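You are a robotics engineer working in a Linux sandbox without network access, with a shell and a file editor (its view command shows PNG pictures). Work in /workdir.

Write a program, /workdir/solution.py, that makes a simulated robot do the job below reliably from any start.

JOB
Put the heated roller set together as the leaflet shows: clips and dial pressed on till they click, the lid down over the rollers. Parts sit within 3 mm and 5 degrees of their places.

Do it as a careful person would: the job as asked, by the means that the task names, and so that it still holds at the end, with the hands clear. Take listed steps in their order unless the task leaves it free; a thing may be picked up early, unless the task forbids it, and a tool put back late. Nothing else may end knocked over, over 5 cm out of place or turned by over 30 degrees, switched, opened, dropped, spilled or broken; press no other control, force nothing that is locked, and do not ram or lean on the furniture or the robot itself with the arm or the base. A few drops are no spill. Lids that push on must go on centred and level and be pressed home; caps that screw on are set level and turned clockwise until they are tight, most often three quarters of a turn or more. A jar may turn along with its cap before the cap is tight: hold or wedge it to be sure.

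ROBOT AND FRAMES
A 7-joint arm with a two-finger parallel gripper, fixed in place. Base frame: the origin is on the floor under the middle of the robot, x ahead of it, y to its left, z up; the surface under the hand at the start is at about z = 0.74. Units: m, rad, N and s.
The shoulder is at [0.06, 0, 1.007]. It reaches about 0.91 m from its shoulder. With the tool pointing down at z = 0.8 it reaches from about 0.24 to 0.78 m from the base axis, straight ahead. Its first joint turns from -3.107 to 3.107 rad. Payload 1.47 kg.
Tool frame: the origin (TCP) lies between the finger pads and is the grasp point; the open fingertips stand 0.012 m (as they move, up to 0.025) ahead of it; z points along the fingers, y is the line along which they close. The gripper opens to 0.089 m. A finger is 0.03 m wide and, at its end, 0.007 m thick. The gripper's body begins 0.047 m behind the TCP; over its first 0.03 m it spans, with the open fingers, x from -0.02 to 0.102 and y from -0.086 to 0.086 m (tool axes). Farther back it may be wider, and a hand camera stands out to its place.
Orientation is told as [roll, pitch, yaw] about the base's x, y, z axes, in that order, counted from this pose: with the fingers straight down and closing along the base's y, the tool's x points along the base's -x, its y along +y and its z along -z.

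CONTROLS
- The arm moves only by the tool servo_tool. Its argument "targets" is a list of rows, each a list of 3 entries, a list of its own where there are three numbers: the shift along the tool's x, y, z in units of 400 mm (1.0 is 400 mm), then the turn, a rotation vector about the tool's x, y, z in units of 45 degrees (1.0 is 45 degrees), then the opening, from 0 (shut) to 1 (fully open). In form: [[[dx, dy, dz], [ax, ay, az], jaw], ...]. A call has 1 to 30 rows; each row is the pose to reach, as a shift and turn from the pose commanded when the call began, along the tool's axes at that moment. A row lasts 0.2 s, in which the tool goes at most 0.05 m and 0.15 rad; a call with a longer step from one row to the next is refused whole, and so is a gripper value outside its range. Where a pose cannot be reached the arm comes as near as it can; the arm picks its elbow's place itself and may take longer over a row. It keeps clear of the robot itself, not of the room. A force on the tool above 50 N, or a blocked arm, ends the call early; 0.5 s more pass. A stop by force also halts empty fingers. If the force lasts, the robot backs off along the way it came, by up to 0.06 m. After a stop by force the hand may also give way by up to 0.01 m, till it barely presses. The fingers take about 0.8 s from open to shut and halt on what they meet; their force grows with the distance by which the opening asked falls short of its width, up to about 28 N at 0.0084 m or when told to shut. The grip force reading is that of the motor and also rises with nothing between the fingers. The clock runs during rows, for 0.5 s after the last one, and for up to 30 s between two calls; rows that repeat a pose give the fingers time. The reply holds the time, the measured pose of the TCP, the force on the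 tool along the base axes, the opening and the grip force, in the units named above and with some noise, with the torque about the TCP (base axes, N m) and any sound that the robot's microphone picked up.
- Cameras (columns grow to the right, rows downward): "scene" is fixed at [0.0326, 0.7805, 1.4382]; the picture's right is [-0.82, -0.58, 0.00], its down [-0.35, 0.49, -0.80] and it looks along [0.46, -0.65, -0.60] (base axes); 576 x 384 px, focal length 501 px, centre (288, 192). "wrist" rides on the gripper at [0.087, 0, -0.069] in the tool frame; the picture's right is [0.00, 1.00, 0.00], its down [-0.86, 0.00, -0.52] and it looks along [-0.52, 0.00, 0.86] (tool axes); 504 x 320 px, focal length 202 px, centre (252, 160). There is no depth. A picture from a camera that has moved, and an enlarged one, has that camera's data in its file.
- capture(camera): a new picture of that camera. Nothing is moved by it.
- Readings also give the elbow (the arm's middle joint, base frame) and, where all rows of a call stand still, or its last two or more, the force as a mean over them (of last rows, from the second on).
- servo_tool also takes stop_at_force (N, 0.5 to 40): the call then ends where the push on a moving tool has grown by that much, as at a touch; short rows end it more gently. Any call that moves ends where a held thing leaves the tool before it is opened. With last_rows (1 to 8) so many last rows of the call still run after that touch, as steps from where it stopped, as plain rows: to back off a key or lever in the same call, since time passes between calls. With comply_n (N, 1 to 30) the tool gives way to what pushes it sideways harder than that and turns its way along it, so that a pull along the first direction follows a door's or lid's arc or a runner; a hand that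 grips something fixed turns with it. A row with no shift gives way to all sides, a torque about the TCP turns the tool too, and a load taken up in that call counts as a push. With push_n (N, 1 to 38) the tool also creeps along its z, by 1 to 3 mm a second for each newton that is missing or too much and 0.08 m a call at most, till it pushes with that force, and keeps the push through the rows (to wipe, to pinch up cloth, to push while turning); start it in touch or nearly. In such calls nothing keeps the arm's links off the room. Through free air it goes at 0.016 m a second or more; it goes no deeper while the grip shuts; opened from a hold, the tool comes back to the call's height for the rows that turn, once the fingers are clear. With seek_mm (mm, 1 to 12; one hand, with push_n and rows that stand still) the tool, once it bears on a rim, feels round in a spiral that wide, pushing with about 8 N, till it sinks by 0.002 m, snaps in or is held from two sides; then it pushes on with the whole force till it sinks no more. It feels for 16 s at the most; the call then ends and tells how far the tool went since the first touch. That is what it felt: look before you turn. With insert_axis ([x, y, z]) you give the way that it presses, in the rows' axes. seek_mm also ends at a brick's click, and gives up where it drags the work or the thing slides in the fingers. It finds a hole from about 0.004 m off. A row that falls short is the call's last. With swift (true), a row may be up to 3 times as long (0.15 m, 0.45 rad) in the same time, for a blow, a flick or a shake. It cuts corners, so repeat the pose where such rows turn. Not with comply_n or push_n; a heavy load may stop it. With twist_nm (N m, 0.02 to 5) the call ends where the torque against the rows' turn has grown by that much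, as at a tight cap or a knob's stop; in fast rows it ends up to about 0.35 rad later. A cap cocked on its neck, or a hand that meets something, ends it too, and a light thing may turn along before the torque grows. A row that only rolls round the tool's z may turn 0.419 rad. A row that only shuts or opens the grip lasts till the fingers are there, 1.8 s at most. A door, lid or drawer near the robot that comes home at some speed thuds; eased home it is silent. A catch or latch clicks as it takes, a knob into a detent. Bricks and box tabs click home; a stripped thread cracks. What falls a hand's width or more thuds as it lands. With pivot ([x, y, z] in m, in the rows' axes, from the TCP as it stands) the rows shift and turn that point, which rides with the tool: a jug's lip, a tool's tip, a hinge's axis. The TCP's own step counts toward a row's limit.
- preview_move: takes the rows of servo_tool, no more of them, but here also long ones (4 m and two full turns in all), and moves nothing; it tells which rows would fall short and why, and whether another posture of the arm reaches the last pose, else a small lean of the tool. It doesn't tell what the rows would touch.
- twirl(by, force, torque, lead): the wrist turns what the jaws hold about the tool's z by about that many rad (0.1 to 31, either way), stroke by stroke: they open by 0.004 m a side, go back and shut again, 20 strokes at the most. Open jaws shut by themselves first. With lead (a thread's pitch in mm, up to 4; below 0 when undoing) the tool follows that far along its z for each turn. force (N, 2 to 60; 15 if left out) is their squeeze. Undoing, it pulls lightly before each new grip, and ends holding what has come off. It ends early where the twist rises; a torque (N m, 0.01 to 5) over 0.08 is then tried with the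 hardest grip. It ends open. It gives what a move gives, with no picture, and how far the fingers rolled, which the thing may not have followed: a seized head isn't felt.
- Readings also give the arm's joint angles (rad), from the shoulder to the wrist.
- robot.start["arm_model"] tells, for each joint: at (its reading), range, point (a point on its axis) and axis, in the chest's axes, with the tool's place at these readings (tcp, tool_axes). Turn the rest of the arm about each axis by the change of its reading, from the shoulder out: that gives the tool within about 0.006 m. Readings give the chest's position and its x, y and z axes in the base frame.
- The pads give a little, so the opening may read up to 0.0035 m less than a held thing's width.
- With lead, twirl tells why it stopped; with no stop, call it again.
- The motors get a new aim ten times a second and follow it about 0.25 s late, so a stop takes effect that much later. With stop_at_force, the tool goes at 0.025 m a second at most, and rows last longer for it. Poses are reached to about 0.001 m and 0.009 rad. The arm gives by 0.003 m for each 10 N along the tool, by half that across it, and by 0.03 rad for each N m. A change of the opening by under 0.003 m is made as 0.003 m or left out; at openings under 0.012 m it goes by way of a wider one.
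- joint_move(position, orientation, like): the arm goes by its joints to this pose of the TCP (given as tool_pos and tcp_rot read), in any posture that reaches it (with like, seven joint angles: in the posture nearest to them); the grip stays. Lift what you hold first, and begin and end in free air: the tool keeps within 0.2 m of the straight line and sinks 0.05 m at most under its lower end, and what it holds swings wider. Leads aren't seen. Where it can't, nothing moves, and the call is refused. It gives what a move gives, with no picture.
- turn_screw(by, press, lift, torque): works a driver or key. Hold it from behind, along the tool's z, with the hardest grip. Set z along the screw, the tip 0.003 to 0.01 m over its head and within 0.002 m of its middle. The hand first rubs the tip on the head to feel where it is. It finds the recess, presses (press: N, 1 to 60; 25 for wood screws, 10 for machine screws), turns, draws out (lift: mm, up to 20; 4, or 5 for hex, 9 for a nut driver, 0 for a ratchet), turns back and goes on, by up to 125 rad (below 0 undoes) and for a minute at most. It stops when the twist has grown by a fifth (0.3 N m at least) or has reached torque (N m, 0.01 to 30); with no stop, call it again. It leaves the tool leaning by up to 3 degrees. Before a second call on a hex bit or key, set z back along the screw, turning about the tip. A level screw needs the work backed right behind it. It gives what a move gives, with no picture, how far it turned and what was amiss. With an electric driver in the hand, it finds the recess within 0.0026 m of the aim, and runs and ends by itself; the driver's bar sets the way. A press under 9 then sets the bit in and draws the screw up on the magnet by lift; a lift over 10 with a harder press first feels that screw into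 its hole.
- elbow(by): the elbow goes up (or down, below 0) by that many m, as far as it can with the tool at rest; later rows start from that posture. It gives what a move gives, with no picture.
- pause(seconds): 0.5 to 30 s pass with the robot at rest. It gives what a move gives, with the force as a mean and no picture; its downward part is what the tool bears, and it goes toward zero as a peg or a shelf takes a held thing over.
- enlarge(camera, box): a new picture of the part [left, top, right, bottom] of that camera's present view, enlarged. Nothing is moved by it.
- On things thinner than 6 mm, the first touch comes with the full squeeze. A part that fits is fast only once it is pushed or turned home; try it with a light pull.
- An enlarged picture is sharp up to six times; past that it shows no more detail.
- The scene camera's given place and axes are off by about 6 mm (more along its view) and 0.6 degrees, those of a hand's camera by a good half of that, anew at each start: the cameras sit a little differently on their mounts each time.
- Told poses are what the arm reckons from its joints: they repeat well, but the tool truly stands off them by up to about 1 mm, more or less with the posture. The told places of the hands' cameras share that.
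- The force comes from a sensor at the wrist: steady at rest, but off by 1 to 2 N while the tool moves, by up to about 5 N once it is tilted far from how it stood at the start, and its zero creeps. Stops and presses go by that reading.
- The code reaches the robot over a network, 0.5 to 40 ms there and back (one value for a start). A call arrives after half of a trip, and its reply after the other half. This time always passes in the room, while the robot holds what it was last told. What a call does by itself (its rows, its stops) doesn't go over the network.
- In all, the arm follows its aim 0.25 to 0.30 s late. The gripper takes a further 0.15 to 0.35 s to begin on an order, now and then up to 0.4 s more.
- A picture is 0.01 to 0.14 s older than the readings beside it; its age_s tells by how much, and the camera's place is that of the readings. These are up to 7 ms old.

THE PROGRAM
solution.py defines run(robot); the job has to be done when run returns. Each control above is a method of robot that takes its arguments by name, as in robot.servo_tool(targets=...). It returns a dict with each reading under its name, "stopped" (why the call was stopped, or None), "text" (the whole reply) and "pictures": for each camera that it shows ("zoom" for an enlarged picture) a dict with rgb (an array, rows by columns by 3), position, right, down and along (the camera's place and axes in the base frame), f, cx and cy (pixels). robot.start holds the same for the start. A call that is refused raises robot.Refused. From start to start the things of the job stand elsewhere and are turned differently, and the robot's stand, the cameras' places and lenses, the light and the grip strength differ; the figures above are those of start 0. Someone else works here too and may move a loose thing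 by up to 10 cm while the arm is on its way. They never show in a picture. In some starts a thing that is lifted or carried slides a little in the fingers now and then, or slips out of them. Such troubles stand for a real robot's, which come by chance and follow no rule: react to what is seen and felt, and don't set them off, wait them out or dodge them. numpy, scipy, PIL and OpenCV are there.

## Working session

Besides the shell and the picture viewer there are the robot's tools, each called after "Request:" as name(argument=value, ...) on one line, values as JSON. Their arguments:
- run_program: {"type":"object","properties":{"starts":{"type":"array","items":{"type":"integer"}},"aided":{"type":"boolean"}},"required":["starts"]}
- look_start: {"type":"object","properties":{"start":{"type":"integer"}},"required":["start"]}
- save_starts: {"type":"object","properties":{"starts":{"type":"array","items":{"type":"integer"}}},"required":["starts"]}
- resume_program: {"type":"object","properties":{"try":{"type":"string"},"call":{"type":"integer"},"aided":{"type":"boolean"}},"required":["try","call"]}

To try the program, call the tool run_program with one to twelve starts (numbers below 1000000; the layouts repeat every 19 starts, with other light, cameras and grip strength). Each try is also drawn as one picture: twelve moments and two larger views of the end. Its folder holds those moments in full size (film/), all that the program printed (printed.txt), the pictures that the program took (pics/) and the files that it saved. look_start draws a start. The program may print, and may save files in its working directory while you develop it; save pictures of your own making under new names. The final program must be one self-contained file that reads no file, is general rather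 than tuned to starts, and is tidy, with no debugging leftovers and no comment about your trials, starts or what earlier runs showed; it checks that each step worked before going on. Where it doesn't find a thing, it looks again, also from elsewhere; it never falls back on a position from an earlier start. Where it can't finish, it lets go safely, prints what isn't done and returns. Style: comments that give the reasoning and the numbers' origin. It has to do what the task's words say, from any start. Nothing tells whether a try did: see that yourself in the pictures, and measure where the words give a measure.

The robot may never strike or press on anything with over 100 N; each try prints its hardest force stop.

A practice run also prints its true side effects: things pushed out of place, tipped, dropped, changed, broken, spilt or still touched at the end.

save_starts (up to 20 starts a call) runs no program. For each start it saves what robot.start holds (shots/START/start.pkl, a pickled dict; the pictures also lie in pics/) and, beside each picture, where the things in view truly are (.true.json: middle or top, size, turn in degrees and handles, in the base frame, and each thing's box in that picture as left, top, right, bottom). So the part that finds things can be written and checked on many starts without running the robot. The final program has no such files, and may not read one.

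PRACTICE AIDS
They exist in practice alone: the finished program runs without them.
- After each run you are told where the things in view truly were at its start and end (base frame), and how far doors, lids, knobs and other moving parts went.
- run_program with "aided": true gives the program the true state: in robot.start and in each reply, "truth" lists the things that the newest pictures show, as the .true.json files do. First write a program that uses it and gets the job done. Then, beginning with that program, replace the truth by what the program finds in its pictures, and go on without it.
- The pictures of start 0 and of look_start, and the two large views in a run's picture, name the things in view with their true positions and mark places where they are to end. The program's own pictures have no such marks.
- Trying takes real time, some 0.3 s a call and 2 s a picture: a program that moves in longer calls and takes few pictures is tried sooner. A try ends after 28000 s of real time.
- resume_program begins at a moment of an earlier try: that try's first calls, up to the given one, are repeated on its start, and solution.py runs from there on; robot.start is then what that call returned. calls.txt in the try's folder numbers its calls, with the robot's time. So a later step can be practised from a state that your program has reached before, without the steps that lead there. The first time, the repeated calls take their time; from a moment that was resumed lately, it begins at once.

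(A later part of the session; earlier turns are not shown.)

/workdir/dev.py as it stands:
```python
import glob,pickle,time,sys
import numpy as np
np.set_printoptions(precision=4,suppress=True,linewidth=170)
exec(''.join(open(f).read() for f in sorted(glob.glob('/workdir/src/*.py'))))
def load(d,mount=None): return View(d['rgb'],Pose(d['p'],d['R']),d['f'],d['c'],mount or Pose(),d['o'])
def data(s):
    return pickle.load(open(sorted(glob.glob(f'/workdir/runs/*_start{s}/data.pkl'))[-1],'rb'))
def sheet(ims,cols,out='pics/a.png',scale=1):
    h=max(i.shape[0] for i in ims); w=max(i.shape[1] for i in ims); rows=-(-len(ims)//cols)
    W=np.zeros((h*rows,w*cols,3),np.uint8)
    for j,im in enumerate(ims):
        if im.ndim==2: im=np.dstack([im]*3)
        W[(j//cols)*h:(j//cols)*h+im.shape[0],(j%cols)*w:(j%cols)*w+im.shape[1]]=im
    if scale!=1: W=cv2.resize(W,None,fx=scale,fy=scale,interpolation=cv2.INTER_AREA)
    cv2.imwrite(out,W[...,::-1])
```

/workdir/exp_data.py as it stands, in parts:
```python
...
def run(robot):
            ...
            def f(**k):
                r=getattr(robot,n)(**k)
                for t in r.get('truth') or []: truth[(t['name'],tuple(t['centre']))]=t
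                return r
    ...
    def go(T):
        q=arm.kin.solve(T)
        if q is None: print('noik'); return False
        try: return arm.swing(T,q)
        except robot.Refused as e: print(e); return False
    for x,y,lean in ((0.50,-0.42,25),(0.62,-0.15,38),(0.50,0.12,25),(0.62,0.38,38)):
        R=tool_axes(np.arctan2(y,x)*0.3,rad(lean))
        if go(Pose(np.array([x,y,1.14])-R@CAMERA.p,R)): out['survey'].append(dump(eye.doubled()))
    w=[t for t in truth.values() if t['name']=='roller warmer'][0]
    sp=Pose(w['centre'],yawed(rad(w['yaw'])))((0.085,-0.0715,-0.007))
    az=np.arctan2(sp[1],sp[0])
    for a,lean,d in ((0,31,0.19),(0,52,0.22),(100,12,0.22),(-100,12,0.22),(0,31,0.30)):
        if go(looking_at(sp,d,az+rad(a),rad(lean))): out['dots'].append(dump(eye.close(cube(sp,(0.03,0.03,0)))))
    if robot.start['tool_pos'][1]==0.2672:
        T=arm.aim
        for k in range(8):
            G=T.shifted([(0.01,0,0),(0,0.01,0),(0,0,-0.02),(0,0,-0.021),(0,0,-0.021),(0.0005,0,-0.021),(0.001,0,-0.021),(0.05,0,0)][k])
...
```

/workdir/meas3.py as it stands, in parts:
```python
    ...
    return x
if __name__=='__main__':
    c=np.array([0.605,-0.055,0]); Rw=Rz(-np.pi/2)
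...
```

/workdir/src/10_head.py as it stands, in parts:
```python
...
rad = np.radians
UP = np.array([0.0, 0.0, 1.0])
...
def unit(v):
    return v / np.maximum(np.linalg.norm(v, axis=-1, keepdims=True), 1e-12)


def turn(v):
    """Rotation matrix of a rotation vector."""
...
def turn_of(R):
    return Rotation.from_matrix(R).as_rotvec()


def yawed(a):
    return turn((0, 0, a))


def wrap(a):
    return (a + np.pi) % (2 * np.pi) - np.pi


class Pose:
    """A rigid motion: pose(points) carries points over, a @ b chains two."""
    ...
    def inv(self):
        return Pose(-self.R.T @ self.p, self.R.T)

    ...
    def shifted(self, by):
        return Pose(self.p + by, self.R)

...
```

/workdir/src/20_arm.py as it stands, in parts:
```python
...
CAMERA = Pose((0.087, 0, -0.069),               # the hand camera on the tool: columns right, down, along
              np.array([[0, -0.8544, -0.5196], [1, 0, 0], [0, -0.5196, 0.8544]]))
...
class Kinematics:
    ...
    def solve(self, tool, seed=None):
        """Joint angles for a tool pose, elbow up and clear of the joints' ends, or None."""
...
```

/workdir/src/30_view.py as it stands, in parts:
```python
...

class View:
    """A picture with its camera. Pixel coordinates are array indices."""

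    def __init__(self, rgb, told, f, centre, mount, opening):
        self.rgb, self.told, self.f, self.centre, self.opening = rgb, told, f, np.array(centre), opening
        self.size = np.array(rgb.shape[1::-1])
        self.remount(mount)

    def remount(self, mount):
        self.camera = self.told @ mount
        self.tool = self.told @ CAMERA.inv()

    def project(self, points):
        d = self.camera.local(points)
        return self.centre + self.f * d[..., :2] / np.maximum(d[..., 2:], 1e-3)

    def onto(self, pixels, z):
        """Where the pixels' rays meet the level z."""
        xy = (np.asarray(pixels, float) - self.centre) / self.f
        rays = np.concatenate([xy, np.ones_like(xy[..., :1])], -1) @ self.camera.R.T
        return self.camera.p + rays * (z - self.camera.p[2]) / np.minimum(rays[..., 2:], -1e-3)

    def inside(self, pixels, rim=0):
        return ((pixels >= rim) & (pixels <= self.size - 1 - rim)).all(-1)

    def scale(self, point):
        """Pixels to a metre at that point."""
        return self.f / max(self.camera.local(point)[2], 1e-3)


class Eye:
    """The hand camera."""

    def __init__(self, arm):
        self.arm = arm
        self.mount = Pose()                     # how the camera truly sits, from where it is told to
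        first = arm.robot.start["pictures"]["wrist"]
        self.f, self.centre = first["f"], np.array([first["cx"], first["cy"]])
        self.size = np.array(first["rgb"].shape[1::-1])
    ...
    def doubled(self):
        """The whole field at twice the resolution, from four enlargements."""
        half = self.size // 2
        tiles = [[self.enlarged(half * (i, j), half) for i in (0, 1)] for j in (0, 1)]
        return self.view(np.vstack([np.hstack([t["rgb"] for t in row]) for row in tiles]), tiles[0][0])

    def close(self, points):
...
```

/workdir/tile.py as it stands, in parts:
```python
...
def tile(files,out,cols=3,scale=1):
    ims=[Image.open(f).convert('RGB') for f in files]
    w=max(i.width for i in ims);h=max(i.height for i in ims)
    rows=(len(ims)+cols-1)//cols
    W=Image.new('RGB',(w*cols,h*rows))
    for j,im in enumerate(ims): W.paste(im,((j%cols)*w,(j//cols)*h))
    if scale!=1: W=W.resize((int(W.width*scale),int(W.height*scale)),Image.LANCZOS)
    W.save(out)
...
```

View /workdir/pics/a.png

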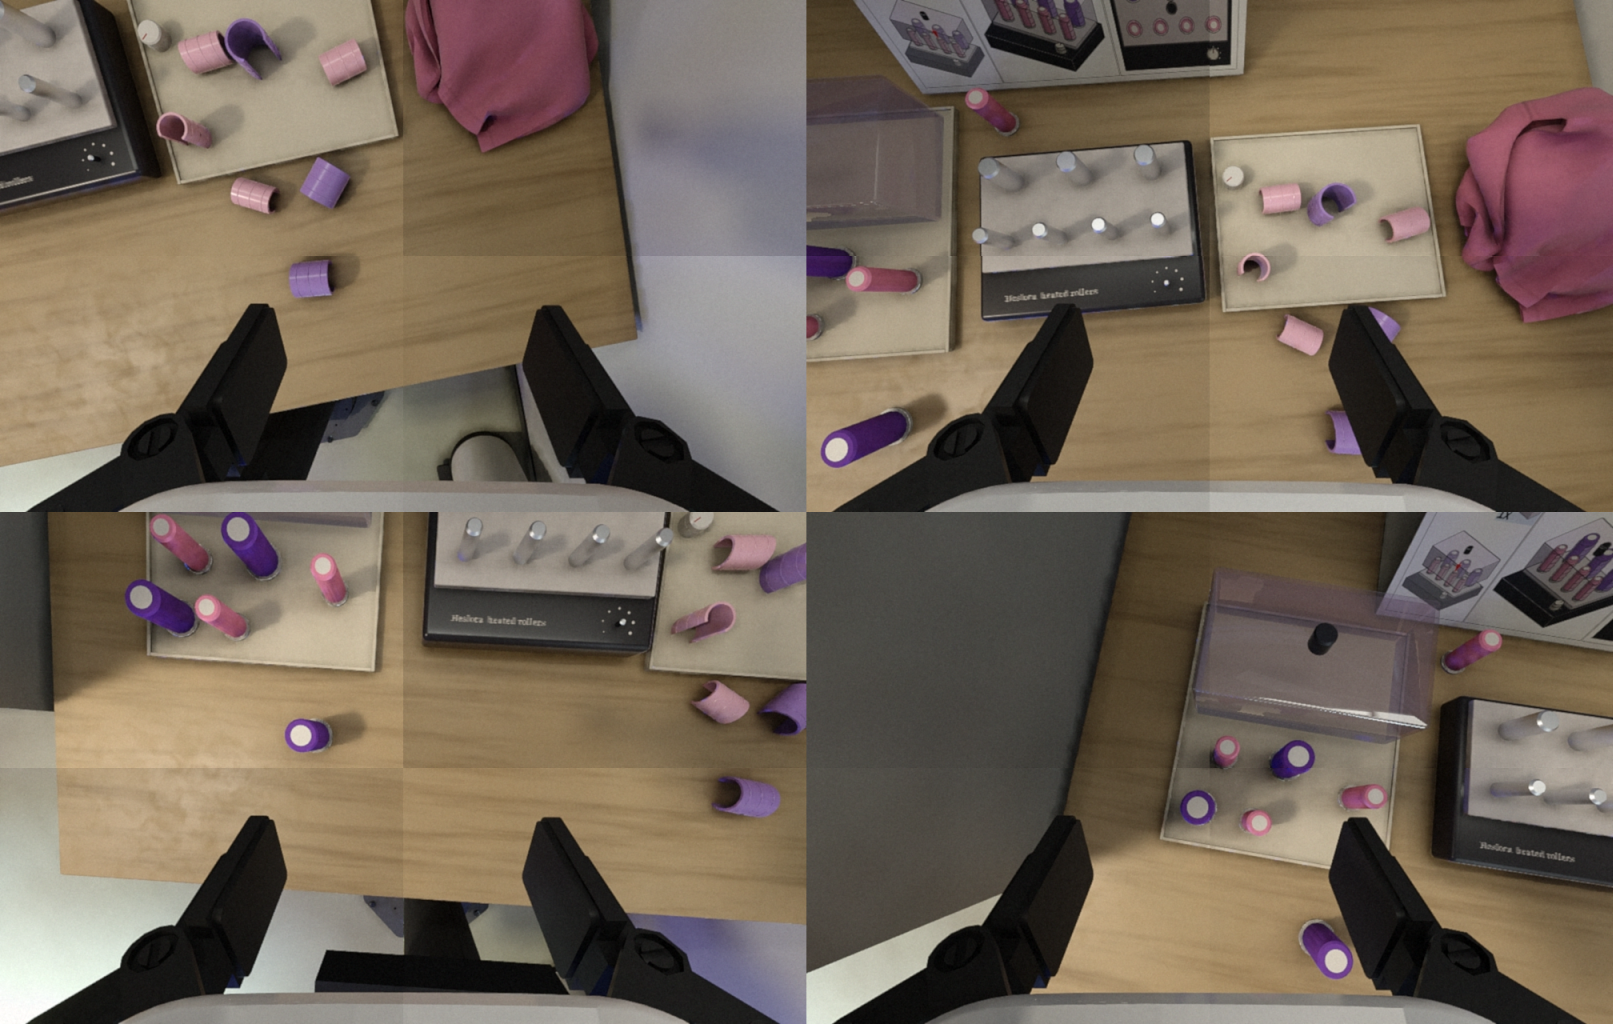

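View /workdir/pics/b.png

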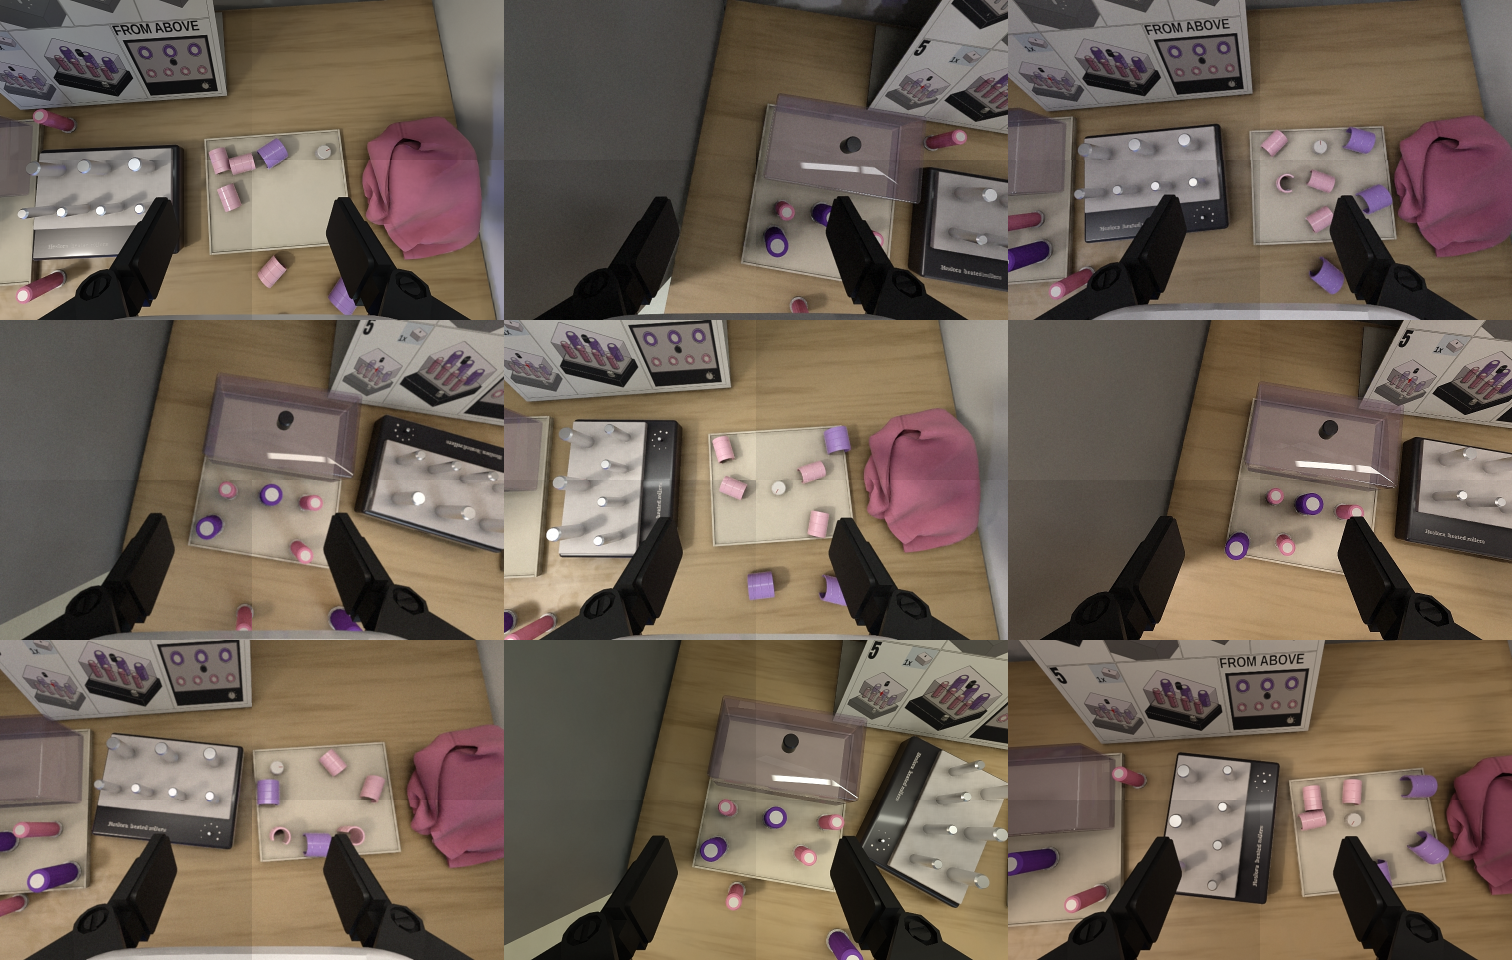

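```bash
cd /workdir; python3 - <<'EOF'
exec(open('dev.py').read())
for s in [0]+list(range(20,29)):
    d=data(s); V=[load(v) for v in d['survey']]; acc={}
    for v in V:
        L=np.log(cv2.GaussianBlur(v.rgb.astype(np.float32),(0,0),1.0)+10); ab=np.dstack([L[...,0]-L[...,1],L[...,2]-L[...,1],L[...,1]])
        acc.setdefault('med',[]).append(np.median(ab[:380].reshape(-1,3),0))
        for t in d['truth']:
            P=np.array(t['centre']); n=''.join(w[0] for w in t['name'].split())
            if n=='rw': P=Pose(P,yawed(rad(t['yaw'])))((0.03,0.02,0))
            elif n=='wl': P=P+[0.03,0.05,0.029]
            elif n=='cb': P=P+[0.05,-0.05,0]
            elif n not in('lr','sr','lrc','src') or (n[-1]=='c' and t['tilt']==0): continue
            u=v.project(P)
            if v.inside(u,3) and u[1]<380: acc.setdefault(n,[]).append(ab[int(u[1]),int(u[0])])
    print(s,' '.join(f"{k}({np.median(x,0)[0]:.2f},{np.median(x,0)[1]:.2f},{np.exp(np.median(x,0)[2])-10:.0f})" for k,x in sorted(acc.items())))
EOF
```

```text
0 lr(0.63,0.97,26) lrc(0.20,0.38,120) med(0.07,-0.06,105) rw(0.03,-0.03,172) sr(0.58,0.19,66) src(0.21,0.06,163) wl(0.08,-0.00,97)
20 lr(0.56,0.92,43) lrc(0.22,0.40,100) med(0.11,-0.06,103) rw(0.04,-0.02,165) sr(0.57,0.21,72) src(0.24,0.08,150) wl(0.09,-0.02,102)
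21 lr(0.56,0.97,39) lrc(0.17,0.36,125) med(0.09,-0.01,106) rw(0.04,0.01,151) sr(0.53,0.22,83) src(0.23,0.11,152) wl(0.08,0.01,102)
22 lr(0.30,0.42,92) lrc(0.24,0.35,110) med(0.13,-0.08,114) rw(0.08,-0.07,155) sr(0.47,0.17,99) src(0.25,0.05,156) wl(0.12,-0.02,96)
23 lr(0.04,-0.03,141) lrc(0.23,0.37,102) med(0.13,-0.12,109) rw(0.05,-0.07,158) sr(0.58,0.27,77) src(0.24,0.05,150) wl(0.16,-0.00,66)
24 lr(0.55,0.82,51) lrc(0.19,0.32,131) med(0.11,-0.07,132) rw(0.03,-0.03,148) sr(0.50,0.16,92) src(0.21,0.05,185) wl(0.09,0.06,102)
25 lr(0.59,0.86,42) lrc(0.25,0.33,118) med(0.16,-0.11,122) rw(0.07,-0.02,75) sr(0.50,0.13,106) src(0.25,0.03,165) wl(0.15,0.01,87)
26 lr(0.57,0.87,43) lrc(0.23,0.33,121) med(0.14,-0.10,119) rw(0.07,-0.06,172) sr(0.57,0.15,86) src(0.26,0.04,161) wl(0.17,0.05,64)
27 lr(0.32,0.39,84) lrc(0.23,0.30,117) med(0.13,-0.16,130) rw(0.04,-0.10,199) sr(0.54,0.11,86) src(0.23,-0.01,178) wl(0.11,-0.08,97)
28 lr(0.64,0.89,31) lrc(0.25,0.33,114) med(0.16,-0.10,100) rw(0.08,-0.06,135) sr(0.65,0.14,56) src(0.27,0.02,165) wl(0.15,-0.06,94)
```

```bash
cd /workdir; cat > src/25_things.py <<'EOF'


# ---------------------------------------------------------------- the things, as measured in close pictures
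# A part's frame has its origin in the middle of its foot and z up its axis. A clip's gap faces its -y, the
# dial's pointer its +y. The warmer's origin lies on the table under the middle of its plate, with +y toward
# its back. The leaflet has gaps to the front and the pointer to the back: every part takes the warmer's yaw.

BOARD = 0.008                                   # the two boards' thickness; their rim is 2 mm more
DECK, PLATE, POST_TOP = 0.038, 0.046, 0.092     # heights on the warmer
PLATE_HALF = (0.117, 0.066)
BODY = ((-0.125, -0.118, 0), (0.125, 0.073, DECK))
SPINDLE = np.array([0.085, -0.094, DECK])
SPINDLE_LENGTH = 0.009
DOTS = np.array([SPINDLE + (-0.0167 * np.sin(a), 0.0167 * np.cos(a), 0.0006) for a in rad(40) * np.arange(-3, 4)])
FLANGE = 0.004                                  # a roller's foot, on which its clip comes to rest
HALF_GAP = rad(51)
LID_HALF, LID_TOP = (0.121, 0.070), 0.080
SPACING = 0.002                                 # between the points of an outline


def arc(radius, z, half=np.pi, at=(0, 0)):
    """Points and tangents of a circle, or of the part within half of the +y direction."""
    n = max(12, int(2 * half * radius / SPACING))
    a = half * (2 * (np.arange(n) + 0.5) / n - 1)
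    points = np.c_[at[0] + radius * np.sin(a), at[1] + radius * np.cos(a), np.full(n, z)]
    return np.hstack([points, np.c_[np.cos(a), -np.sin(a), np.zeros(n)]])


def segment(a, b, spacing=SPACING):
    a, b = np.array(a, float), np.array(b, float)
    n = max(2, int(np.linalg.norm(b - a) / spacing))
    return np.hstack([a + (b - a) * (np.arange(n)[:, None] + 0.5) / n, np.tile(unit(b - a), (n, 1))])


def rectangle(half, z):
    """A level rectangle's sides, without the rounded corners."""
    x, y = half
    return np.vstack([segment((-x + 0.005, s * y, z), (x - 0.005, s * y, z), 0.004) for s in (-1, 1)]
                     + [segment((s * x, -y + 0.005, z), (s * x, y - 0.005, z), 0.004) for s in (-1, 1)])


def ring(radius, z, n=24):
    a = np.arange(n) * 2 * np.pi / n
    return np.c_[radius * np.cos(a), radius * np.sin(a), np.full(n, z)]


def box_corners(low, high):
    return np.array(list(itertools.product(*zip(low, high))), float)


def box_distance(points, low, high):
    d = np.maximum(np.asarray(low) - points, points - np.asarray(high))
    return np.linalg.norm(np.maximum(d, 0), axis=-1) + np.minimum(d.max(-1), 0)


def cylinder_distance(points, radius, z0, z1):
    out = np.hypot(points[..., 0], points[..., 1]) - radius
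    over = np.maximum(z0 - points[..., 2], points[..., 2] - z1)
    return np.hypot(np.maximum(out, 0), np.maximum(over, 0)) + np.minimum(np.maximum(out, over), 0)


def through_tube(points, eye, radius):
    """Where the lines from the points (0) to the eye (1) enter and leave an endless tube round z."""
    d = eye - points
    a = np.maximum((d[:, :2] ** 2).sum(1), 1e-12)
    b = (points[:, :2] * d[:, :2]).sum(1)
    root = b * b - a * ((points[:, :2] ** 2).sum(1) - radius ** 2)
    half = np.sqrt(np.maximum(root, 0))
    return np.where(root > 0, (-b - half) / a, 9), np.where(root > 0, (-b + half) / a, 9)


def through_slab(start, end, low, high):
    d = np.where(np.abs(end - start) < 1e-9, 1e-9, end - start)
    a, b = (low - start) / d, (high - start) / d
    return np.minimum(a, b), np.maximum(a, b)


class Kind:
    """A shape turned about z: solids (radius, from z, to z), with the edges that show on it."""
    colour = None
    wall = (0, 0)                               # the stretch of z that fingers can hold
    half_arc = np.pi

    def __init__(self, name, solids, edges):
        self.name, self.solids, self.edges = name, solids, np.vstack(edges)
        self.radius = solids[0][0] if solids else 0
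        self.height = max([s[2] for s in solids], default=0)
        self.pieces = [np.vstack([ring(r, a), ring(r, b)]) for r, a, b in solids]

    def outline(self, eye):
        """Edges as rows of point and tangent, with the two lines where the wall turns away from the eye."""
        rows = [self.edges]
        distance = np.hypot(eye[0], eye[1])
        if self.wall[1] and distance > self.radius * 1.5:
            for side in (-1, 1):
                a = wrap(np.arctan2(eye[0], eye[1]) + side * np.arccos(self.radius / distance))
                if abs(a) <= self.half_arc:
                    x, y = self.radius * np.sin(a), self.radius * np.cos(a)
                    rows.append(segment((x, y, self.wall[0]), (x, y, self.wall[1])))
        return np.vstack(rows)

    def hides(self, points, eye):
        """Which points it hides from the eye; it counts as 0.2 mm smaller, so as not to hide its own skin."""
        hidden = np.zeros(len(points), bool)
        for radius, z0, z1 in self.solids:
            a, b = through_tube(points, eye, radius - 0.0002)
            c, d = through_slab(points[:, 2], eye[2], z0 + 0.0002, z1 - 0.0002)
            hidden |= np.maximum(np.maximum(a, c), 0) < np.minimum(np.minimum(b, d), 1)
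        return hidden

    def distance(self, points):
        return np.min([cylinder_distance(points, *solid) for solid in self.solids], 0)


class Roller(Kind):
    def __init__(self, name, radius, disc, colour):
        super().__init__(name, [(radius, 0, 0.058), (radius - 0.002, 0, 0.060), (radius + 0.003, 0, FLANGE)],
                         [arc(disc, 0.060), arc(radius - 0.002, 0.060), arc(radius, 0.058), arc(radius, FLANGE)])
        self.colour, self.wall = colour, (FLANGE, 0.058)
        self.pieces = [np.vstack([ring(radius, FLANGE), ring(radius, 0.058), ring(radius - 0.002, 0.060)])]
        self.disc = ring(disc, 0.060)           # white, so it is no part of the coloured silhouette


class Clip(Kind):
    def __init__(self, name, radius, colour):
        length, inner = 0.044, radius - 0.0026
        self.half_arc = half = np.pi - HALF_GAP
        lips = [(s * r * np.sin(half), r * np.cos(half)) for s in (-1, 1) for r in (inner, radius)]
        super().__init__(name, [(radius, 0, length)],
                         [arc(r, z, half) for r in (inner, radius) for z in (0, length)]
                         + [segment((x, y, 0), (x, y, length)) for x, y in lips])
        self.colour, self.wall = colour, (0, length)
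        a = np.linspace(-half, half, 13)
        self.pieces = [np.array([(r * np.sin(b), r * np.cos(b), z) for b in a[k:k + 2] for r in (inner, radius)
                                 for z in (0, length)]) for k in range(12)]

    def hides(self, points, eye):
        hidden = np.zeros(len(points), bool)
        for radius in (self.radius - 0.0004, self.radius - 0.0022):
            for t in through_tube(points, eye, radius):
                x, y, z = (points + t[:, None] * (eye - points)).T
                hidden |= ((t > 0) & (t < 1) & (z > 0.0002) & (z < self.height - 0.0002)
                           & (np.abs(np.arctan2(x, y)) < self.half_arc - 0.02))
        return hidden

    def distance(self, points):
        return np.maximum(super().distance(points), -self.radius * np.cos(HALF_GAP) - points[..., 1])


class Lid(Kind):
    """Held by its knob, which is the turned solid; the box is see-through and hides nothing."""

    def __init__(self):
        super().__init__("lid", [(0.012, LID_TOP, 0.102)], [rectangle(LID_HALF, LID_TOP - 0.0005), arc(0.0117, 0.101)])
        self.wall = (LID_TOP, 0.101)
        self.box = ((-LID_HALF[0], -LID_HALF[1], 0), LID_HALF + (LID_TOP,))
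        self.pieces.append(box_corners(*self.box))

    def distance(self, points):
        return np.minimum(super().distance(points), box_distance(points, *self.box))


class Warmer(Kind):
    def __init__(self):
        self.posts = [(x, 0.034, 0.011) for x in (-0.078, 0, 0.078)] + \
                     [(x, -0.034, 0.008) for x in (-0.087, -0.029, 0.029, 0.087)]
        super().__init__("warmer", [], [rectangle(PLATE_HALF, PLATE - 0.0005)])
        self.plate = ((-PLATE_HALF[0], -PLATE_HALF[1], 0), PLATE_HALF + (PLATE,))
        self.pieces = [box_corners(*BODY), box_corners(*self.plate)]

    def hides(self, points, eye):
        return np.zeros(len(points), bool)

    def distance(self, points):
        pins = [cylinder_distance(points - (x, y, 0), r, 0, POST_TOP) for x, y, r in self.posts]
        pins.append(cylinder_distance(points - SPINDLE, 0.003, 0, SPINDLE_LENGTH))
        return np.min([box_distance(points, *BODY), box_distance(points, *self.plate)] + pins, 0)


DIAL = Kind("dial", [(0.013, 0, 0.0165), (0.0115, 0, 0.018)], [arc(0.0115, 0.018), arc(0.013, 0.0165), arc(0.013, 0)])
DIAL.wall = (0, 0.0165)
LARGE_ROLLER = Roller("large roller", 0.018, 0.011, "purple")
SMALL_ROLLER = Roller("small roller", 0.013, 0.008, "pink")
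LARGE_CLIP = Clip("large clip", 0.0209, "purple")
SMALL_CLIP = Clip("small clip", 0.0159, "pink")
LID, WARMER = Lid(), Warmer()


class Thing:
    """A kind at a pose."""

    def __init__(self, kind, pose, quality=1.0):
        self.kind, self.pose, self.quality = kind, pose, quality

    @property
    def middle(self):
        return self.pose((0, 0, self.kind.height / 2))

    @property
    def upright(self):
        return self.pose.R[2, 2] > np.cos(rad(20))

    def corners(self):
        return self.pose(np.vstack(self.kind.pieces))

    def distance(self, points):
        return self.kind.distance(self.pose.local(points))

    def hides(self, points, eye):
        return self.kind.hides(self.pose.local(points), self.pose.local(eye))


PAD_HALF, PAD_LENGTH = 0.0155, 0.040


def fingertip(opening):
    """How far the fingertips stand ahead of the TCP: they swing on links of 0.0575 m."""
    return 0.025 - 0.0575 + np.sqrt(0.0575 ** 2 - ((opening - 0.016) / 2) ** 2)


def finger_boxes(opening):
    """Pad, backing, joint and knuckles of both fingers, in tool axes."""
    t, y = fingertip(opening), opening / 2
    one = [(PAD_HALF, y, y + 0.007, t - PAD_LENGTH, t), (0.008, y, y + 0.0135, t - PAD_LENGTH, t - 0.008),
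           (0.015, y, y + 0.016, t - 0.052, t - PAD_LENGTH), (0.015, min(y, 0.014), y + 0.030, t - 0.066, t - 0.050),
           (0.008, y, y + 0.047, t - 0.090, t - 0.060)]
    return [((-x, min(s * a, s * b), z0), (x, max(s * a, s * b), z1)) for x, a, b, z0, z1 in one for s in (-1, 1)]


PALM = ((-0.024, -0.051, -0.080), (0.024, 0.051, -0.047))
BODY_BOXES = [PALM, ((-0.038, -0.051, -0.150), (0.038, 0.051, -0.080)),
              ((-0.057, -0.028, -0.120), (-0.030, 0.028, -0.082)),       # the box on the back of the hand
              ((0.072, -0.015, -0.098), (0.108, 0.015, -0.060)),         # the camera and its bracket
              ((0.035, -0.006, -0.125), (0.080, 0.006, -0.085)),
              ((-0.040, -0.040, -0.290), (0.040, 0.040, -0.150))]
EOF
python3 - <<'EOF'
import re
s=open('/workdir/src/30_view.py').read()
s=s.replace('''        self.size = np.array(rgb.shape[1::-1])
        self.remount(mount)

    def remount(self, mount):
        self.camera = self.told @ mount
        self.tool = self.told @ CAMERA.inv()
''','''        self.size = np.array(rgb.shape[1::-1])
        self.tool = told @ CAMERA.inv()
        self.smooth = cv2.GaussianBlur(rgb.astype(np.float32), (0, 0), 0.7)
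        logs = np.log(self.smooth + 10)         # the 10 keeps the grain of dark places from counting as colour
        self.chroma = logs[..., ::2] - logs[..., 1:2]       # red and blue, each against green
        self.remount(mount)

    def remount(self, mount):
        """Set the camera's true place, and mark the pixels that the hand leaves open."""
        self.camera = self.told @ mount
        hand = np.zeros(self.rgb.shape[:2], np.uint8)
        for box in finger_boxes(self.opening) + [((-0.024, -0.051, -0.056), PALM[1])]:
            fill(hand, self.project(self.tool(box_corners(*box))), 1)
        self.open = grow(hand, 0.0007 * self.scale(self.tool.p)) == 0
''')
s=s.replace('''    def scale(self, point):''','''    def sees(self, pixels):
        return sample(self.open.astype(np.uint8), pixels, cv2.INTER_NEAREST) > 0

    def scale(self, point):''')
s=s.replace('''class View:''','''def sample(image, pixels, how=cv2.INTER_LINEAR):
    """The image at an array of pixels; 0 outside of it."""
    pixels = np.asarray(pixels, np.float32)
    flat = pixels.reshape(-1, 2)
    rows = np.zeros((-(-len(flat) // 1000) or 1, 1000, 2), np.float32)
    rows.reshape(-1, 2)[:len(flat)] = np.clip(flat, -100, 10000)
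    out = cv2.remap(image, rows, None, how)
    return out.reshape((-1,) + image.shape[2:])[:len(flat)].reshape(pixels.shape[:-1] + image.shape[2:])


def fill(mask, pixels, value):
    """Fill the convex hull of the pixels."""
    cv2.fillConvexPoly(mask, cv2.convexHull(np.round(np.clip(pixels, -20000, 20000) * 16).astype(np.int32)), value, shift=4)


def grow(mask, pixels):
    size = 2 * int(round(pixels)) + 1
    return cv2.dilate(mask.astype(np.uint8), cv2.getStructuringElement(cv2.MORPH_ELLIPSE, (size, size)))


class View:''')
s=s.replace('''        return self.view(np.vstack([np.hstack([t["rgb"] for t in row]) for row in tiles]), tiles[0][0])
''','''        return self.view(stitch([[t["rgb"] for t in row] for row in tiles]), tiles[0][0])
''')
s=s.replace('''class Eye:''','''def stitch(tiles):
    """Join two rows of two tiles. Each has an exposure of its own, so they are matched along the seams."""
    (a, b), (c, d) = [[t.astype(np.float32) + 1 for t in row] for row in tiles]

    def ratio(one, other):
        return np.median(one.mean(0) / other.mean(0), axis=0)

    b *= ratio(a[:, -2:].swapaxes(0, 1), b[:, :2].swapaxes(0, 1))
    c *= ratio(a[-2:], c[:2])
    d *= np.sqrt(ratio(b[-2:], d[:2]) * ratio(c[:, -2:].swapaxes(0, 1), d[:, :2].swapaxes(0, 1)))
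    return np.vstack([np.hstack([a, b]), np.hstack([c, d])]) - 1


class Eye:''')
open('/workdir/src/30_view.py','w').write(s)
EOF
cat > src/40_fit.py <<'EOF'


# ---------------------------------------------------------------- fitting shapes to pictures

def colour_masks(view, white):
    """Pink and purple pixels. Against the warmer's white plate, red + 0.6 blue (each the log of its share of
    green) is about 0 on wood, boards and greys in warm or cool light, 0.24 on the pale pink clips and more on
    the other parts; purple has more blue than red, pink less."""
    red, blue = np.moveaxis(view.chroma - white, -1, 0)
    tint = red + 0.6 * blue
    coloured = (tint > 0.125) & (red > 0.06) & (view.smooth.max(-1) > 28) & view.open
    purple = blue - red > 0.06
    return {"pink": coloured & ~purple, "purple": coloured & purple, "tint": tint}


def silhouette(thing, view, corner=(0, 0), size=None):
    """The thing's mask in the view, or in a window of it; of a roller, the coloured part."""
    mask = np.zeros((view.size if size is None else size)[::-1], np.uint8)
    for piece in thing.kind.pieces:
        fill(mask, view.project(thing.pose(piece)) - corner, 1)
    if isinstance(thing.kind, Roller) and thing.pose.local(view.camera.p)[2] > thing.kind.height:
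        fill(mask, view.project(thing.pose(thing.kind.disc)) - corner, 0)
    return mask


def visible_outline(thing, view, others=()):
    """The outline's points that the view shows: in the thing's frame, as pixels, and their normals."""
    eye = view.camera.p
    rows = thing.kind.outline(thing.pose.local(eye))
    points = thing.pose(rows[:, :3])
    pixels = view.project(points)
    keep = view.sees(pixels) & view.inside(pixels, 3) & ~thing.hides(points, eye)
    for other in others:
        keep &= ~other.hides(points, eye)
    along = unit(view.project(points + 1e-4 * rows[:, 3:] @ thing.pose.R.T) - pixels)
    return rows[keep, :3], pixels[keep], along[keep, ::-1] * (-1, 1)


def edge_strength(view, pixels, normals, offsets):
    """Contrast across the line, at these offsets along each normal. Colour counts double: shadows have none."""
    steps = np.r_[offsets[0] - 1, offsets[0] - 0.5, offsets, offsets[-1] + 0.5, offsets[-1] + 1]
    where = pixels[:, None] + steps[None, :, None] * normals[:, None]
    aside = (normals[:, ::-1] * (-1, 1))[:, None]
    profile = sum(sample(view.smooth, where + k * aside) for k in (-1, 0, 1)) / 3
    change = profile[:, 4:] - profile[:, :-4]
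    grey = change.mean(-1, keepdims=True)
    size = np.sqrt(grey[..., 0] ** 2 + 4 * ((change - grey) ** 2).sum(-1))
    return size / (profile.mean((1, 2))[:, None] + 40)


def find_edges(view, pixels, normals, reach):
    """For each pixel the offset of the likeliest edge within reach along its normal, and whether there is one."""
    n = int(np.ceil(reach * 2)) + 1
    offsets = np.arange(-n, n + 1) / 2
    strength = edge_strength(view, pixels, normals, offsets)
    before, here, after = strength[:, :-2], strength[:, 1:-1], strength[:, 2:]
    peaks = np.where((here >= before) & (here >= after) & (here > 0.025), here, 0)
    best = (np.sqrt(peaks) * np.exp(-0.5 * (offsets[1:-1] / reach) ** 2)).argmax(1)
    a, b, c, found = (x[np.arange(len(best)), best] for x in (before, here, after, peaks))
    return offsets[1:-1][best] + 0.25 * (a - c) / np.minimum(a - 2 * b + c, -1e-9), found > 0


def find_borders(thing, view, mask, pixels, normals, reach):
    """Like find_edges, but only where the silhouette ends, and in a colour mask: slower to mislead."""
    own = silhouette(thing, view)
    step = max(1.5, 0.0008 * view.scale(thing.middle))
    side = (sample(own, pixels - step * normals, cv2.INTER_NEAREST).astype(int)
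            - sample(own, pixels + step * normals, cv2.INTER_NEAREST))
    offsets = np.arange(-int(reach) - 2, int(reach) + 3)
    where = pixels[:, None] + offsets[None, :, None] * normals[:, None]
    profile = sample(mask.astype(np.float32), where)
    fall = (profile[:, :-2] - profile[:, 2:]) * side[:, None] * view.sees(where[:, 2:]) * view.sees(where[:, :-2])
    best = (fall * np.exp(-0.5 * (offsets[1:-1] / reach) ** 2)).argmax(1)
    return offsets[1:-1][best].astype(float), fall[np.arange(len(best)), best] > 0.6


def fit(thing, views, spread, reaches, others=(), masks=None, axes=np.eye(3), expected=None):
    """Move the thing till its outline lies on the edges in the views.

    spread is how far it may be from the expected pose (else its present one): three shifts and three turns about
    its middle, along the given axes. reaches are the search widths of the rounds, in m; with masks, the rounds
    wider than 2 mm go by the colour's border. The quality is the share of the outline that has found its edge.
    """
    expected = Thing(thing.kind, expected or thing.pose)
    thing = Thing(thing.kind, thing.pose, 0.0)
    frame = np.kron(np.eye(2), axes)
    stiffness = frame @ np.diag(1 / np.asarray(spread, float) ** 2) @ frame.T
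    for reach in reaches:
        matches, shown = [], 0
        for k, view in enumerate(views):
            points, pixels, normals = visible_outline(thing, view, others)
            if len(points) < 5:
                continue
            scale = view.scale(thing.middle)
            if masks and reach > 0.002:
                offsets, found = find_borders(thing, view, masks[k], pixels, normals, reach * scale)
            else:
                offsets, found = find_edges(view, pixels, normals, max(1.5, reach * scale))
            noise = np.hypot(0.5, 0.0002 * scale)           # half a pixel, and 0.2 mm for shape and calibration
            matches.append((view, points[found], (pixels + offsets[:, None] * normals)[found], normals[found],
                            noise, max(noise, 0.3 * reach * scale)))
            shown += len(points)
        for _ in range(4):
            middle = thing.middle
            H = stiffness.copy()
            g = stiffness @ np.r_[expected.middle - middle, turn_of(expected.pose.R @ thing.pose.R.T)]
            agreeing = 0
            for view, points, edges, normals, noise, slack in matches:
                world = thing.pose(points)
                d = view.camera.local(world)
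                miss = ((edges - view.project(world)) * normals).sum(1)
                pull = np.c_[normals, -(normals * d[:, :2]).sum(1) / d[:, 2]] * view.f / d[:, 2:] @ view.camera.R.T
                J = np.hstack([pull, np.cross(world - middle, pull)])
                weight = 0.25 / noise ** 2 / (1 + (miss / slack) ** 2) ** 2     # neighbours share their errors
                H += J.T @ (J * weight[:, None])
                g += J.T @ (weight * miss)
                agreeing += (np.abs(miss) < 1.6 * noise).sum()
            step = np.linalg.solve(H, g)
            spin = turn(step[3:])
            thing.pose = Pose(middle + step[:3] + spin @ (thing.pose.p - middle), spin @ thing.pose.R)
        thing.quality = agreeing / max(shown, 20)
    return thing


def level_grid(low, high, step, z):
    x, y = np.meshgrid(np.arange(low[0], high[0], step), np.arange(low[1], high[1], step), indexing="ij")
    return np.dstack([x, y, np.full_like(x, z)])


def blobs(mask):
    """Pixels (column, row) of each connected patch."""
    count, labels, stats, _ = cv2.connectedComponentsWithStats(mask.astype(np.uint8))
    for k in range(1, count):
        left, top, width, height, _ = stats[k]
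        yield np.argwhere(labels[top:top + height, left:left + width] == k)[:, ::-1] + (left, top)
EOF
cat > src/50_find.py <<'EOF'


# ---------------------------------------------------------------- finding things

WORKSPACE = ((0.22, -0.72), (0.98, 0.68))       # all that the arm can reach of the table, and a rim


def find_warmer(views, table, others=()):
    """The warmer is a light plate in a dark frame: slide that pattern over the table, at every yaw."""
    step = 0.004
    grid = level_grid(*WORKSPACE, step, table + DECK + 0.004)
    total, count = np.zeros(grid.shape[:2], np.float32), np.zeros(grid.shape[:2], np.float32)
    for view in views:
        grey = np.log(cv2.blur(view.smooth.max(-1), (3, 3)) + 10)
        pixels = view.project(grid)
        seen = view.sees(pixels)
        total += seen * np.clip(sample(grey, pixels) - np.median(grey[view.open]), -0.7, 0.15)
        count += seen
    plan = np.pad(total / np.maximum(count, 1), 45)
    local = level_grid((-0.18, -0.18), (0.181, 0.181), step, 0.01)
    found = []
    for yaw in rad(np.arange(0, 360, 4)):
        points = local @ yawed(yaw)
        plate = box_distance(points, *WARMER.plate) < -0.003
        frame = (box_distance(points, *BODY) < 0) & (box_distance(points, *WARMER.plate) > 0)
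        pattern = (plate / plate.sum() - frame / frame.sum()).astype(np.float32)
        score = cv2.matchTemplate(plan, pattern, cv2.TM_CCORR)
        at = np.unravel_index(score.argmax(), score.shape)
        found.append((score[at], Pose((*grid[at][:2], table), yawed(yaw))))
    score, pose = max(found, key=lambda f: f[0])
    warmer = fit(Thing(WARMER, pose), views, (0.01, 0.01, 0.001, 1e-4, 1e-4, 0.1), (0.008, 0.005, 0.003, 0.002), others)
    return warmer if score > 0.25 and warmer.quality > 0.3 else None


def plate_white(views, warmer):
    """The plate's colour, which is white in truth: it tells the cast of the light and the camera."""
    points = warmer.pose(level_grid((-0.1, -0.01), (0.1, 0.01), 0.004, PLATE).reshape(-1, 3))
    return np.median(np.vstack([sample(v.chroma, v.project(points))[v.sees(v.project(points))] for v in views]), axis=0)


def find_dots(view, warmer):
    """Centres of the white dots round the spindle, as (index, pixel) pairs; the guess may be 15 mm off."""
    guess = view.project(warmer.pose(DOTS))
    scale = view.scale(warmer.pose(SPINDLE))
    grey = view.smooth.mean(-1)
    relief = cv2.morphologyEx(grey, cv2.MORPH_TOPHAT, np.ones((int(0.005 * scale) | 1,) * 2)) * view.open
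    centres = []
    for pixels in blobs(relief > 35):
        span = np.ptp(pixels, axis=0) + 1
        if 0.0005 * scale < span.min() and span.max() < 0.0045 * scale and span.max() < 1.8 * span.min():
            weight = relief[pixels[:, 1], pixels[:, 0]] - 35
            centres.append(weight @ pixels / weight.sum())
    centres, best = np.array(centres).reshape(-1, 2), []
    for shift in (centres[:, None] - guess).reshape(-1, 2):
        if np.linalg.norm(shift) < 0.015 * scale:
            apart = np.linalg.norm((guess + shift)[:, None] - centres, axis=-1)
            pairs = [(k, centres[apart[k].argmin()]) for k in range(len(DOTS)) if apart[k].min() < 0.0009 * scale]
            best = max(best, pairs, key=len)
    return best if len(best) >= 6 else []


def calibrate(sightings, warmer):
    """The camera's true mount and the warmer's pose that fit the dots in all views, and the worst miss in m."""
    def unpack(x):
        return Pose(x[:3], turn(x[3:6])), Pose(warmer.pose.p + x[6:9], yawed(warmer.pose.yaw + x[9]))

    def misses(x):
        mount, pose = unpack(x)
        out = []
        for view, pairs in sightings:
            d = (view.told @ mount).local(pose(DOTS[[k for k, _ in pairs]]))
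            out.append(d[:, :2] - (np.array([p for _, p in pairs]) - view.centre) / view.f * d[:, 2:])
        return np.concatenate(out).ravel()

    # The dots of a view share the arm's error of some 0.25 mm; the mount is told to 4 mm and 0.007 rad.
    x = least_squares(lambda x: np.r_[misses(x) / 0.0006, x[:3] / 0.004, x[3:6] / 0.007], np.zeros(10), x_scale=0.001).x
    return *unpack(x), np.abs(misses(x)).max()


def attitudes(kind):
    """The ways in which a part can rest, each as a pose over a floor at z = 0 with its middle at x = y = 0."""
    lying = turn((rad(90), 0, 0))
    if isinstance(kind, Clip):
        ways = [(np.eye(3), 360, 20), (lying, 180, 12), (lying.T, 180, 12)]       # on end, as an arch, on its back
    else:
        ways = [(np.eye(3), 1, 1), (turn((rad(93), 0, 0)), 360, 12)]              # the flange props a lying roller
    for R, span, step in ways:
        rim = np.vstack(kind.pieces + [ring(r, z) for r, z, _ in kind.solids if isinstance(kind, Roller)]) @ R.T
        middle = R @ (0, 0, kind.height / 2)
        for yaw in rad(np.arange(0, span, step)):
            yield Pose((0, 0, 0), yawed(yaw)) @ Pose((-middle[0], -middle[1], -rim[:, 2].min()), R)


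class PartSearch:
    """Explains the pink or purple pixels of some views, part by part."""

    def __init__(self, views, white, colour, known, floor):
        self.views, self.colour, self.floor = views, colour, floor
        self.masks, self.votes, self.taken = [], [], []
        for view in views:
            masks = colour_masks(view, white)
            own, other = masks[colour], masks["purple" if colour == "pink" else "pink"]
            unsure = ~view.open | other
            for thing in known:
                if thing.kind is LID:           # tinted much like a pale clip
                    behind = grow(silhouette(thing, view), 3) > 0
                    own = own & ~(behind & (masks["tint"] < 0.33))
            self.masks.append(own)
            self.votes.append(np.where(own, 1, np.where(unsure, 0, -1)).astype(np.float32))
        for thing in known:
            if thing.kind.colour:
                self.explain(thing)

    def explain(self, thing):
        for view, votes in zip(self.views, self.votes):
            votes[(grow(silhouette(thing, view), 0.0015 * view.scale(thing.middle)) > 0) & (votes > 0)] = 0
        self.taken.append(thing)

    def matter(self, grid):
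        """Where something unexplained of this colour is: some view says so, and none says otherwise."""
        votes = np.array([sample(votes, view.project(grid), cv2.INTER_NEAREST) for view, votes in zip(self.views, self.votes)])
        return (votes > 0).any(0) & (votes >= 0).all(0)

    def agreement(self, thing):
        """Share of the silhouette that has the colour, and share that no other part has explained yet."""
        votes = np.concatenate([v[silhouette(thing, view) > 0] for view, v in zip(self.views, self.votes)])
        return (votes > 0).sum() / max((votes != 0).sum(), 1), (votes > 0).sum() / max(len(votes), 1)

    def guesses(self, spot, kinds):
        """The best pose near the spot for each way of resting: colour inside the silhouette, none just outside."""
        offsets = level_grid((-0.03, -0.03), (0.031, 0.031), 0.002, 0)
        centre, windows = spot + 0.02 * UP, []
        for view, votes in zip(self.views, self.votes):
            scale, middle = view.scale(centre), view.project(centre)
            if view.inside(middle, -0.02 * scale):
                half, more = int(0.05 * scale), int(0.05 * scale)
                corner = np.round(middle).astype(int) - half
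                patch = sample(votes, np.dstack(np.meshgrid(*[np.arange(c - more, c + 2 * half + 1 + more) for c in corner])),
                               cv2.INTER_NEAREST)
                windows.append((view, scale, corner, np.array([2 * half + 1] * 2), patch,
                                view.project(centre + offsets) - middle + more))
        found = []
        for kind in kinds:
            for pose in attitudes(kind):
                thing, score = Thing(kind, pose.shifted(spot)), np.zeros(offsets.shape[:2])
                for view, scale, corner, size, patch, shifts in windows:
                    inside = silhouette(thing, view, corner, size)
                    pattern = (2.0 * inside - grow(inside, 0.003 * scale)).astype(np.float32)
                    score += sample(cv2.matchTemplate(patch, pattern, cv2.TM_CCORR), shifts) / scale ** 2
                at = np.unravel_index(score.argmax(), score.shape)
                found.append((score[at], Thing(kind, thing.pose.shifted(offsets[at]))))
        return [thing for _, thing in sorted(found, key=lambda f: -f[0])]

    def part_at(self, spot, kinds):
        tried, best, best_score = [], None, 0
        for guess in self.guesses(spot, kinds):
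            if any(t.kind is guess.kind and np.linalg.norm(t.middle - guess.middle) < 0.008
                   and np.linalg.norm(turn_of(t.pose.R.T @ guess.pose.R)) < rad(25) for t in tried):
                continue
            tried.append(guess)
            thing = fit(guess, self.views, (0.01, 0.01, 0.004, 0.03, 0.03, 0.3), (0.006, 0.004, 0.003, 0.0015, 0.001),
                        masks=self.masks)
            coloured, fresh = self.agreement(thing)
            score = thing.quality * coloured ** 2
            if coloured > 0.8 and fresh > 0.25 and thing.quality > 0.4 and score > best_score:
                best, best_score = thing, score
            if len(tried) == 5:
                break
        return best

    def run(self, kinds):
        """The parts, and points of whatever else has this colour (the cloth, mostly)."""
        step = 0.004
        grid = level_grid(*WORKSPACE, step, 0)
        grid[..., 2] = self.floor(grid)
        parts, done = [], np.zeros(grid.shape[:2], bool)
        for _ in range(30):
            matter = self.matter(grid + 0.012 * UP) | self.matter(grid + 0.024 * UP)
            depth = cv2.distanceTransform(matter.astype(np.uint8), cv2.DIST_L2, 5) * step
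            bulk = grow(depth > 0.045, 0.075 / step) > 0      # far wider than any huddle of parts
            dense = cv2.GaussianBlur(matter.astype(np.float32), (0, 0), 0.008 / step) * (~bulk & ~done)
            at = np.unravel_index(dense.argmax(), dense.shape)
            if dense[at] < 0.33:
                break
            part = self.part_at(grid[at], kinds)
            if part:
                parts.append(part)
                self.explain(part)
            else:
                done |= np.linalg.norm(grid - grid[at], axis=-1) < 0.03
        solid = cv2.morphologyEx(matter.astype(np.uint8), cv2.MORPH_OPEN, np.ones((3, 3))) > 0
        rest = grid[::2, ::2][solid[::2, ::2]]
        rest = np.vstack([rest + z * UP for z in np.arange(0.006, 0.08, 0.008)])
        return parts, rest[self.matter(rest)]
EOF
cat > t_find.py <<'EOF'
exec(open('dev.py').read())
def truth_thing(t):
    n=t['name']; K={'large roller':LARGE_ROLLER,'small roller':SMALL_ROLLER,'large roller clip':LARGE_CLIP,'small roller clip':SMALL_CLIP,'heat dial':DIAL,'warmer lid':LID}.get(n)
    if n=='roller warmer': return Thing(WARMER,Pose(t['centre'],yawed(rad(t['yaw'])))@Pose((0,0.0225,-0.046)))
    if K is None: return None
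    R=yawed(rad(t['yaw']))@turn((rad(t['tilt']),0,0))
    off=-(K.radius-K.radius*np.cos(HALF_GAP))/2 if isinstance(K,Clip) else 0
    return Thing(K,Pose(t['centre'],R)@Pose((0,off,-K.height/2)))
def draw(view,things,im=None,col=(0,255,0)):
    im=np.clip(view.rgb,0,255).astype(np.uint8).copy() if im is None else im
    for t in things:
        for u in visible_outline(t,view)[1]: cv2.circle(im,tuple(np.round(u).astype(int).tolist()),0,col,-1)
    return im
def restitch(d):
    r=d['rgb']
    if r.shape[0]==640 and r.dtype==np.uint8: d=dict(d,rgb=stitch([[r[:320,:504],r[:320,504:]],[r[320:,:504],r[320:,504:]]]))
    return d
def report(parts,T):
    out=[]
    for t in T:
        if t.kind is WARMER: continue
        c=[p for p in parts if p.kind is t.kind]
        if not c: continue
        p=min(c,key=lambda p:np.linalg.norm(p.middle-t.middle)); e=(p.middle-t.middle)*1000
        a=np.degrees(np.arccos(min(1,abs(p.pose.R[:,2]@t.pose.R[:,2])))); g=np.degrees(np.arccos(min(1,p.pose.R[:,1]@t.pose.R[:,1]))) if not isinstance(t.kind,Roller) else 0
        if t.kind is LID: g=min(g,180-g)
        if np.abs(e).max()>2 or max(a,g)>4 or p.quality<0.55: out.append(f"{t.kind.name}@{t.middle[:2]} e{np.round(e,1)} a{a:.0f} g{g:.0f} q{p.quality:.2f}")
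    return out
if __name__=='__main__':
  for s in map(int,sys.argv[1:]):
    d=data(s); V=[load(restitch(v)) for v in d['survey']]; T=[x for x in map(truth_thing,d['truth']) if x]
    t0=time.time(); w=find_warmer(V,0.74); tw=[t for t in T if t.kind is WARMER][0]
    S=[(v,find_dots(v,w)) for v in map(load,d['dots'])]; n=[len(p) for _,p in S]; S=[x for x in S if x[1]]
    mount,wp,miss=calibrate(S,w) if len(S)>2 else (Pose(),w.pose,9)
    print(s,'warmer q%.2f'%w.quality,(w.pose.p-tw.pose.p)*1000,n,'cal',np.round((wp.p-tw.pose.p)*1000,1),'%.1f'%np.degrees(wrap(wp.yaw-tw.pose.yaw)),'miss %.2f'%(miss*1000),np.round(mount.p*1000,1),'%.1fs'%(time.time()-t0))
    for v in V: v.remount(mount)
    w.pose=wp; white=plate_white(V,w); lid=[t for t in T if t.kind is LID]
    parts=[];rest=[]; t0=time.time()
    for col,kinds in (('pink',(SMALL_CLIP,SMALL_ROLLER)),('purple',(LARGE_CLIP,LARGE_ROLLER))):
        p,r=PartSearch(V,white,col,lid+parts,lambda g:0.744).run(kinds); parts+=p; rest.append(r)
    print('   ',[sum(p.kind is k for p in parts) for k in (LARGE_ROLLER,SMALL_ROLLER,LARGE_CLIP,SMALL_CLIP)],'rest',[len(r) for r in rest],'%.1fs'%(time.time()-t0),'minq %.2f'%min(p.quality for p in parts))
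    for l in report(parts,T): print('      ',l)
    ims=[draw(v,parts+[w]) for v in V]
    for im,v in zip(ims,V):
        im[~v.open]//=2; im[~v.open,2]+=60
        for u in v.project(np.vstack(rest)): cv2.circle(im,tuple(np.round(u).astype(int).tolist()),0,(0,255,255),-1)
    sheet(ims,2,f'pics/f{s}.png',1)
EOF
python3 t_find.py 0 20 21 22 23 24 25 26 27 28
```

```text
0 warmer q0.71 [ 0.343   1.1707 -4.6405] [7, 7, 7, 7] cal [ 0.9  0.6 -0.5] 0.1 miss 0.12 [-0.2  0.1 -1.4] 0.4s
    [3, 4, 3, 4] rest [5334, 8] 7.5s minq 0.64
       large roller@[0.372 0.289] e[ 2.4 -1.2  3.4] a1 g0 q0.88
       small roller@[0.432 0.394] e[ 0.4  1.9 -2. ] a0 g0 q0.91
       small roller@[0.472 0.22 ] e[ 0.8  1.8 -2.2] a0 g0 q0.91
       large clip@[ 0.348 -0.181] e[3.4 6.1 2.8] a1 g1 q0.79
       large clip@[ 0.408 -0.305] e[-0.   0.7 -3. ] a1 g1 q0.81
       small clip@[ 0.458 -0.178] e[ 1.   1.3 -2.8] a1 g1 q0.82
       small clip@[ 0.598 -0.108] e[ 0.7  1.  -2.1] a1 g1 q0.75
       small clip@[ 0.667 -0.095] e[ 1.3  1.3 -2. ] a1 g1 q0.64
20 warmer q0.52 [ 2.6431  1.7485 -2.5245] [7, 7, 7, 7] cal [ 0.7 -0.5  0.6] -0.1 miss 0.14 [-0.3 -1.1 -1.5] 0.4s
    [3, 4, 3, 4] rest [5617, 44] 8.5s minq 0.53
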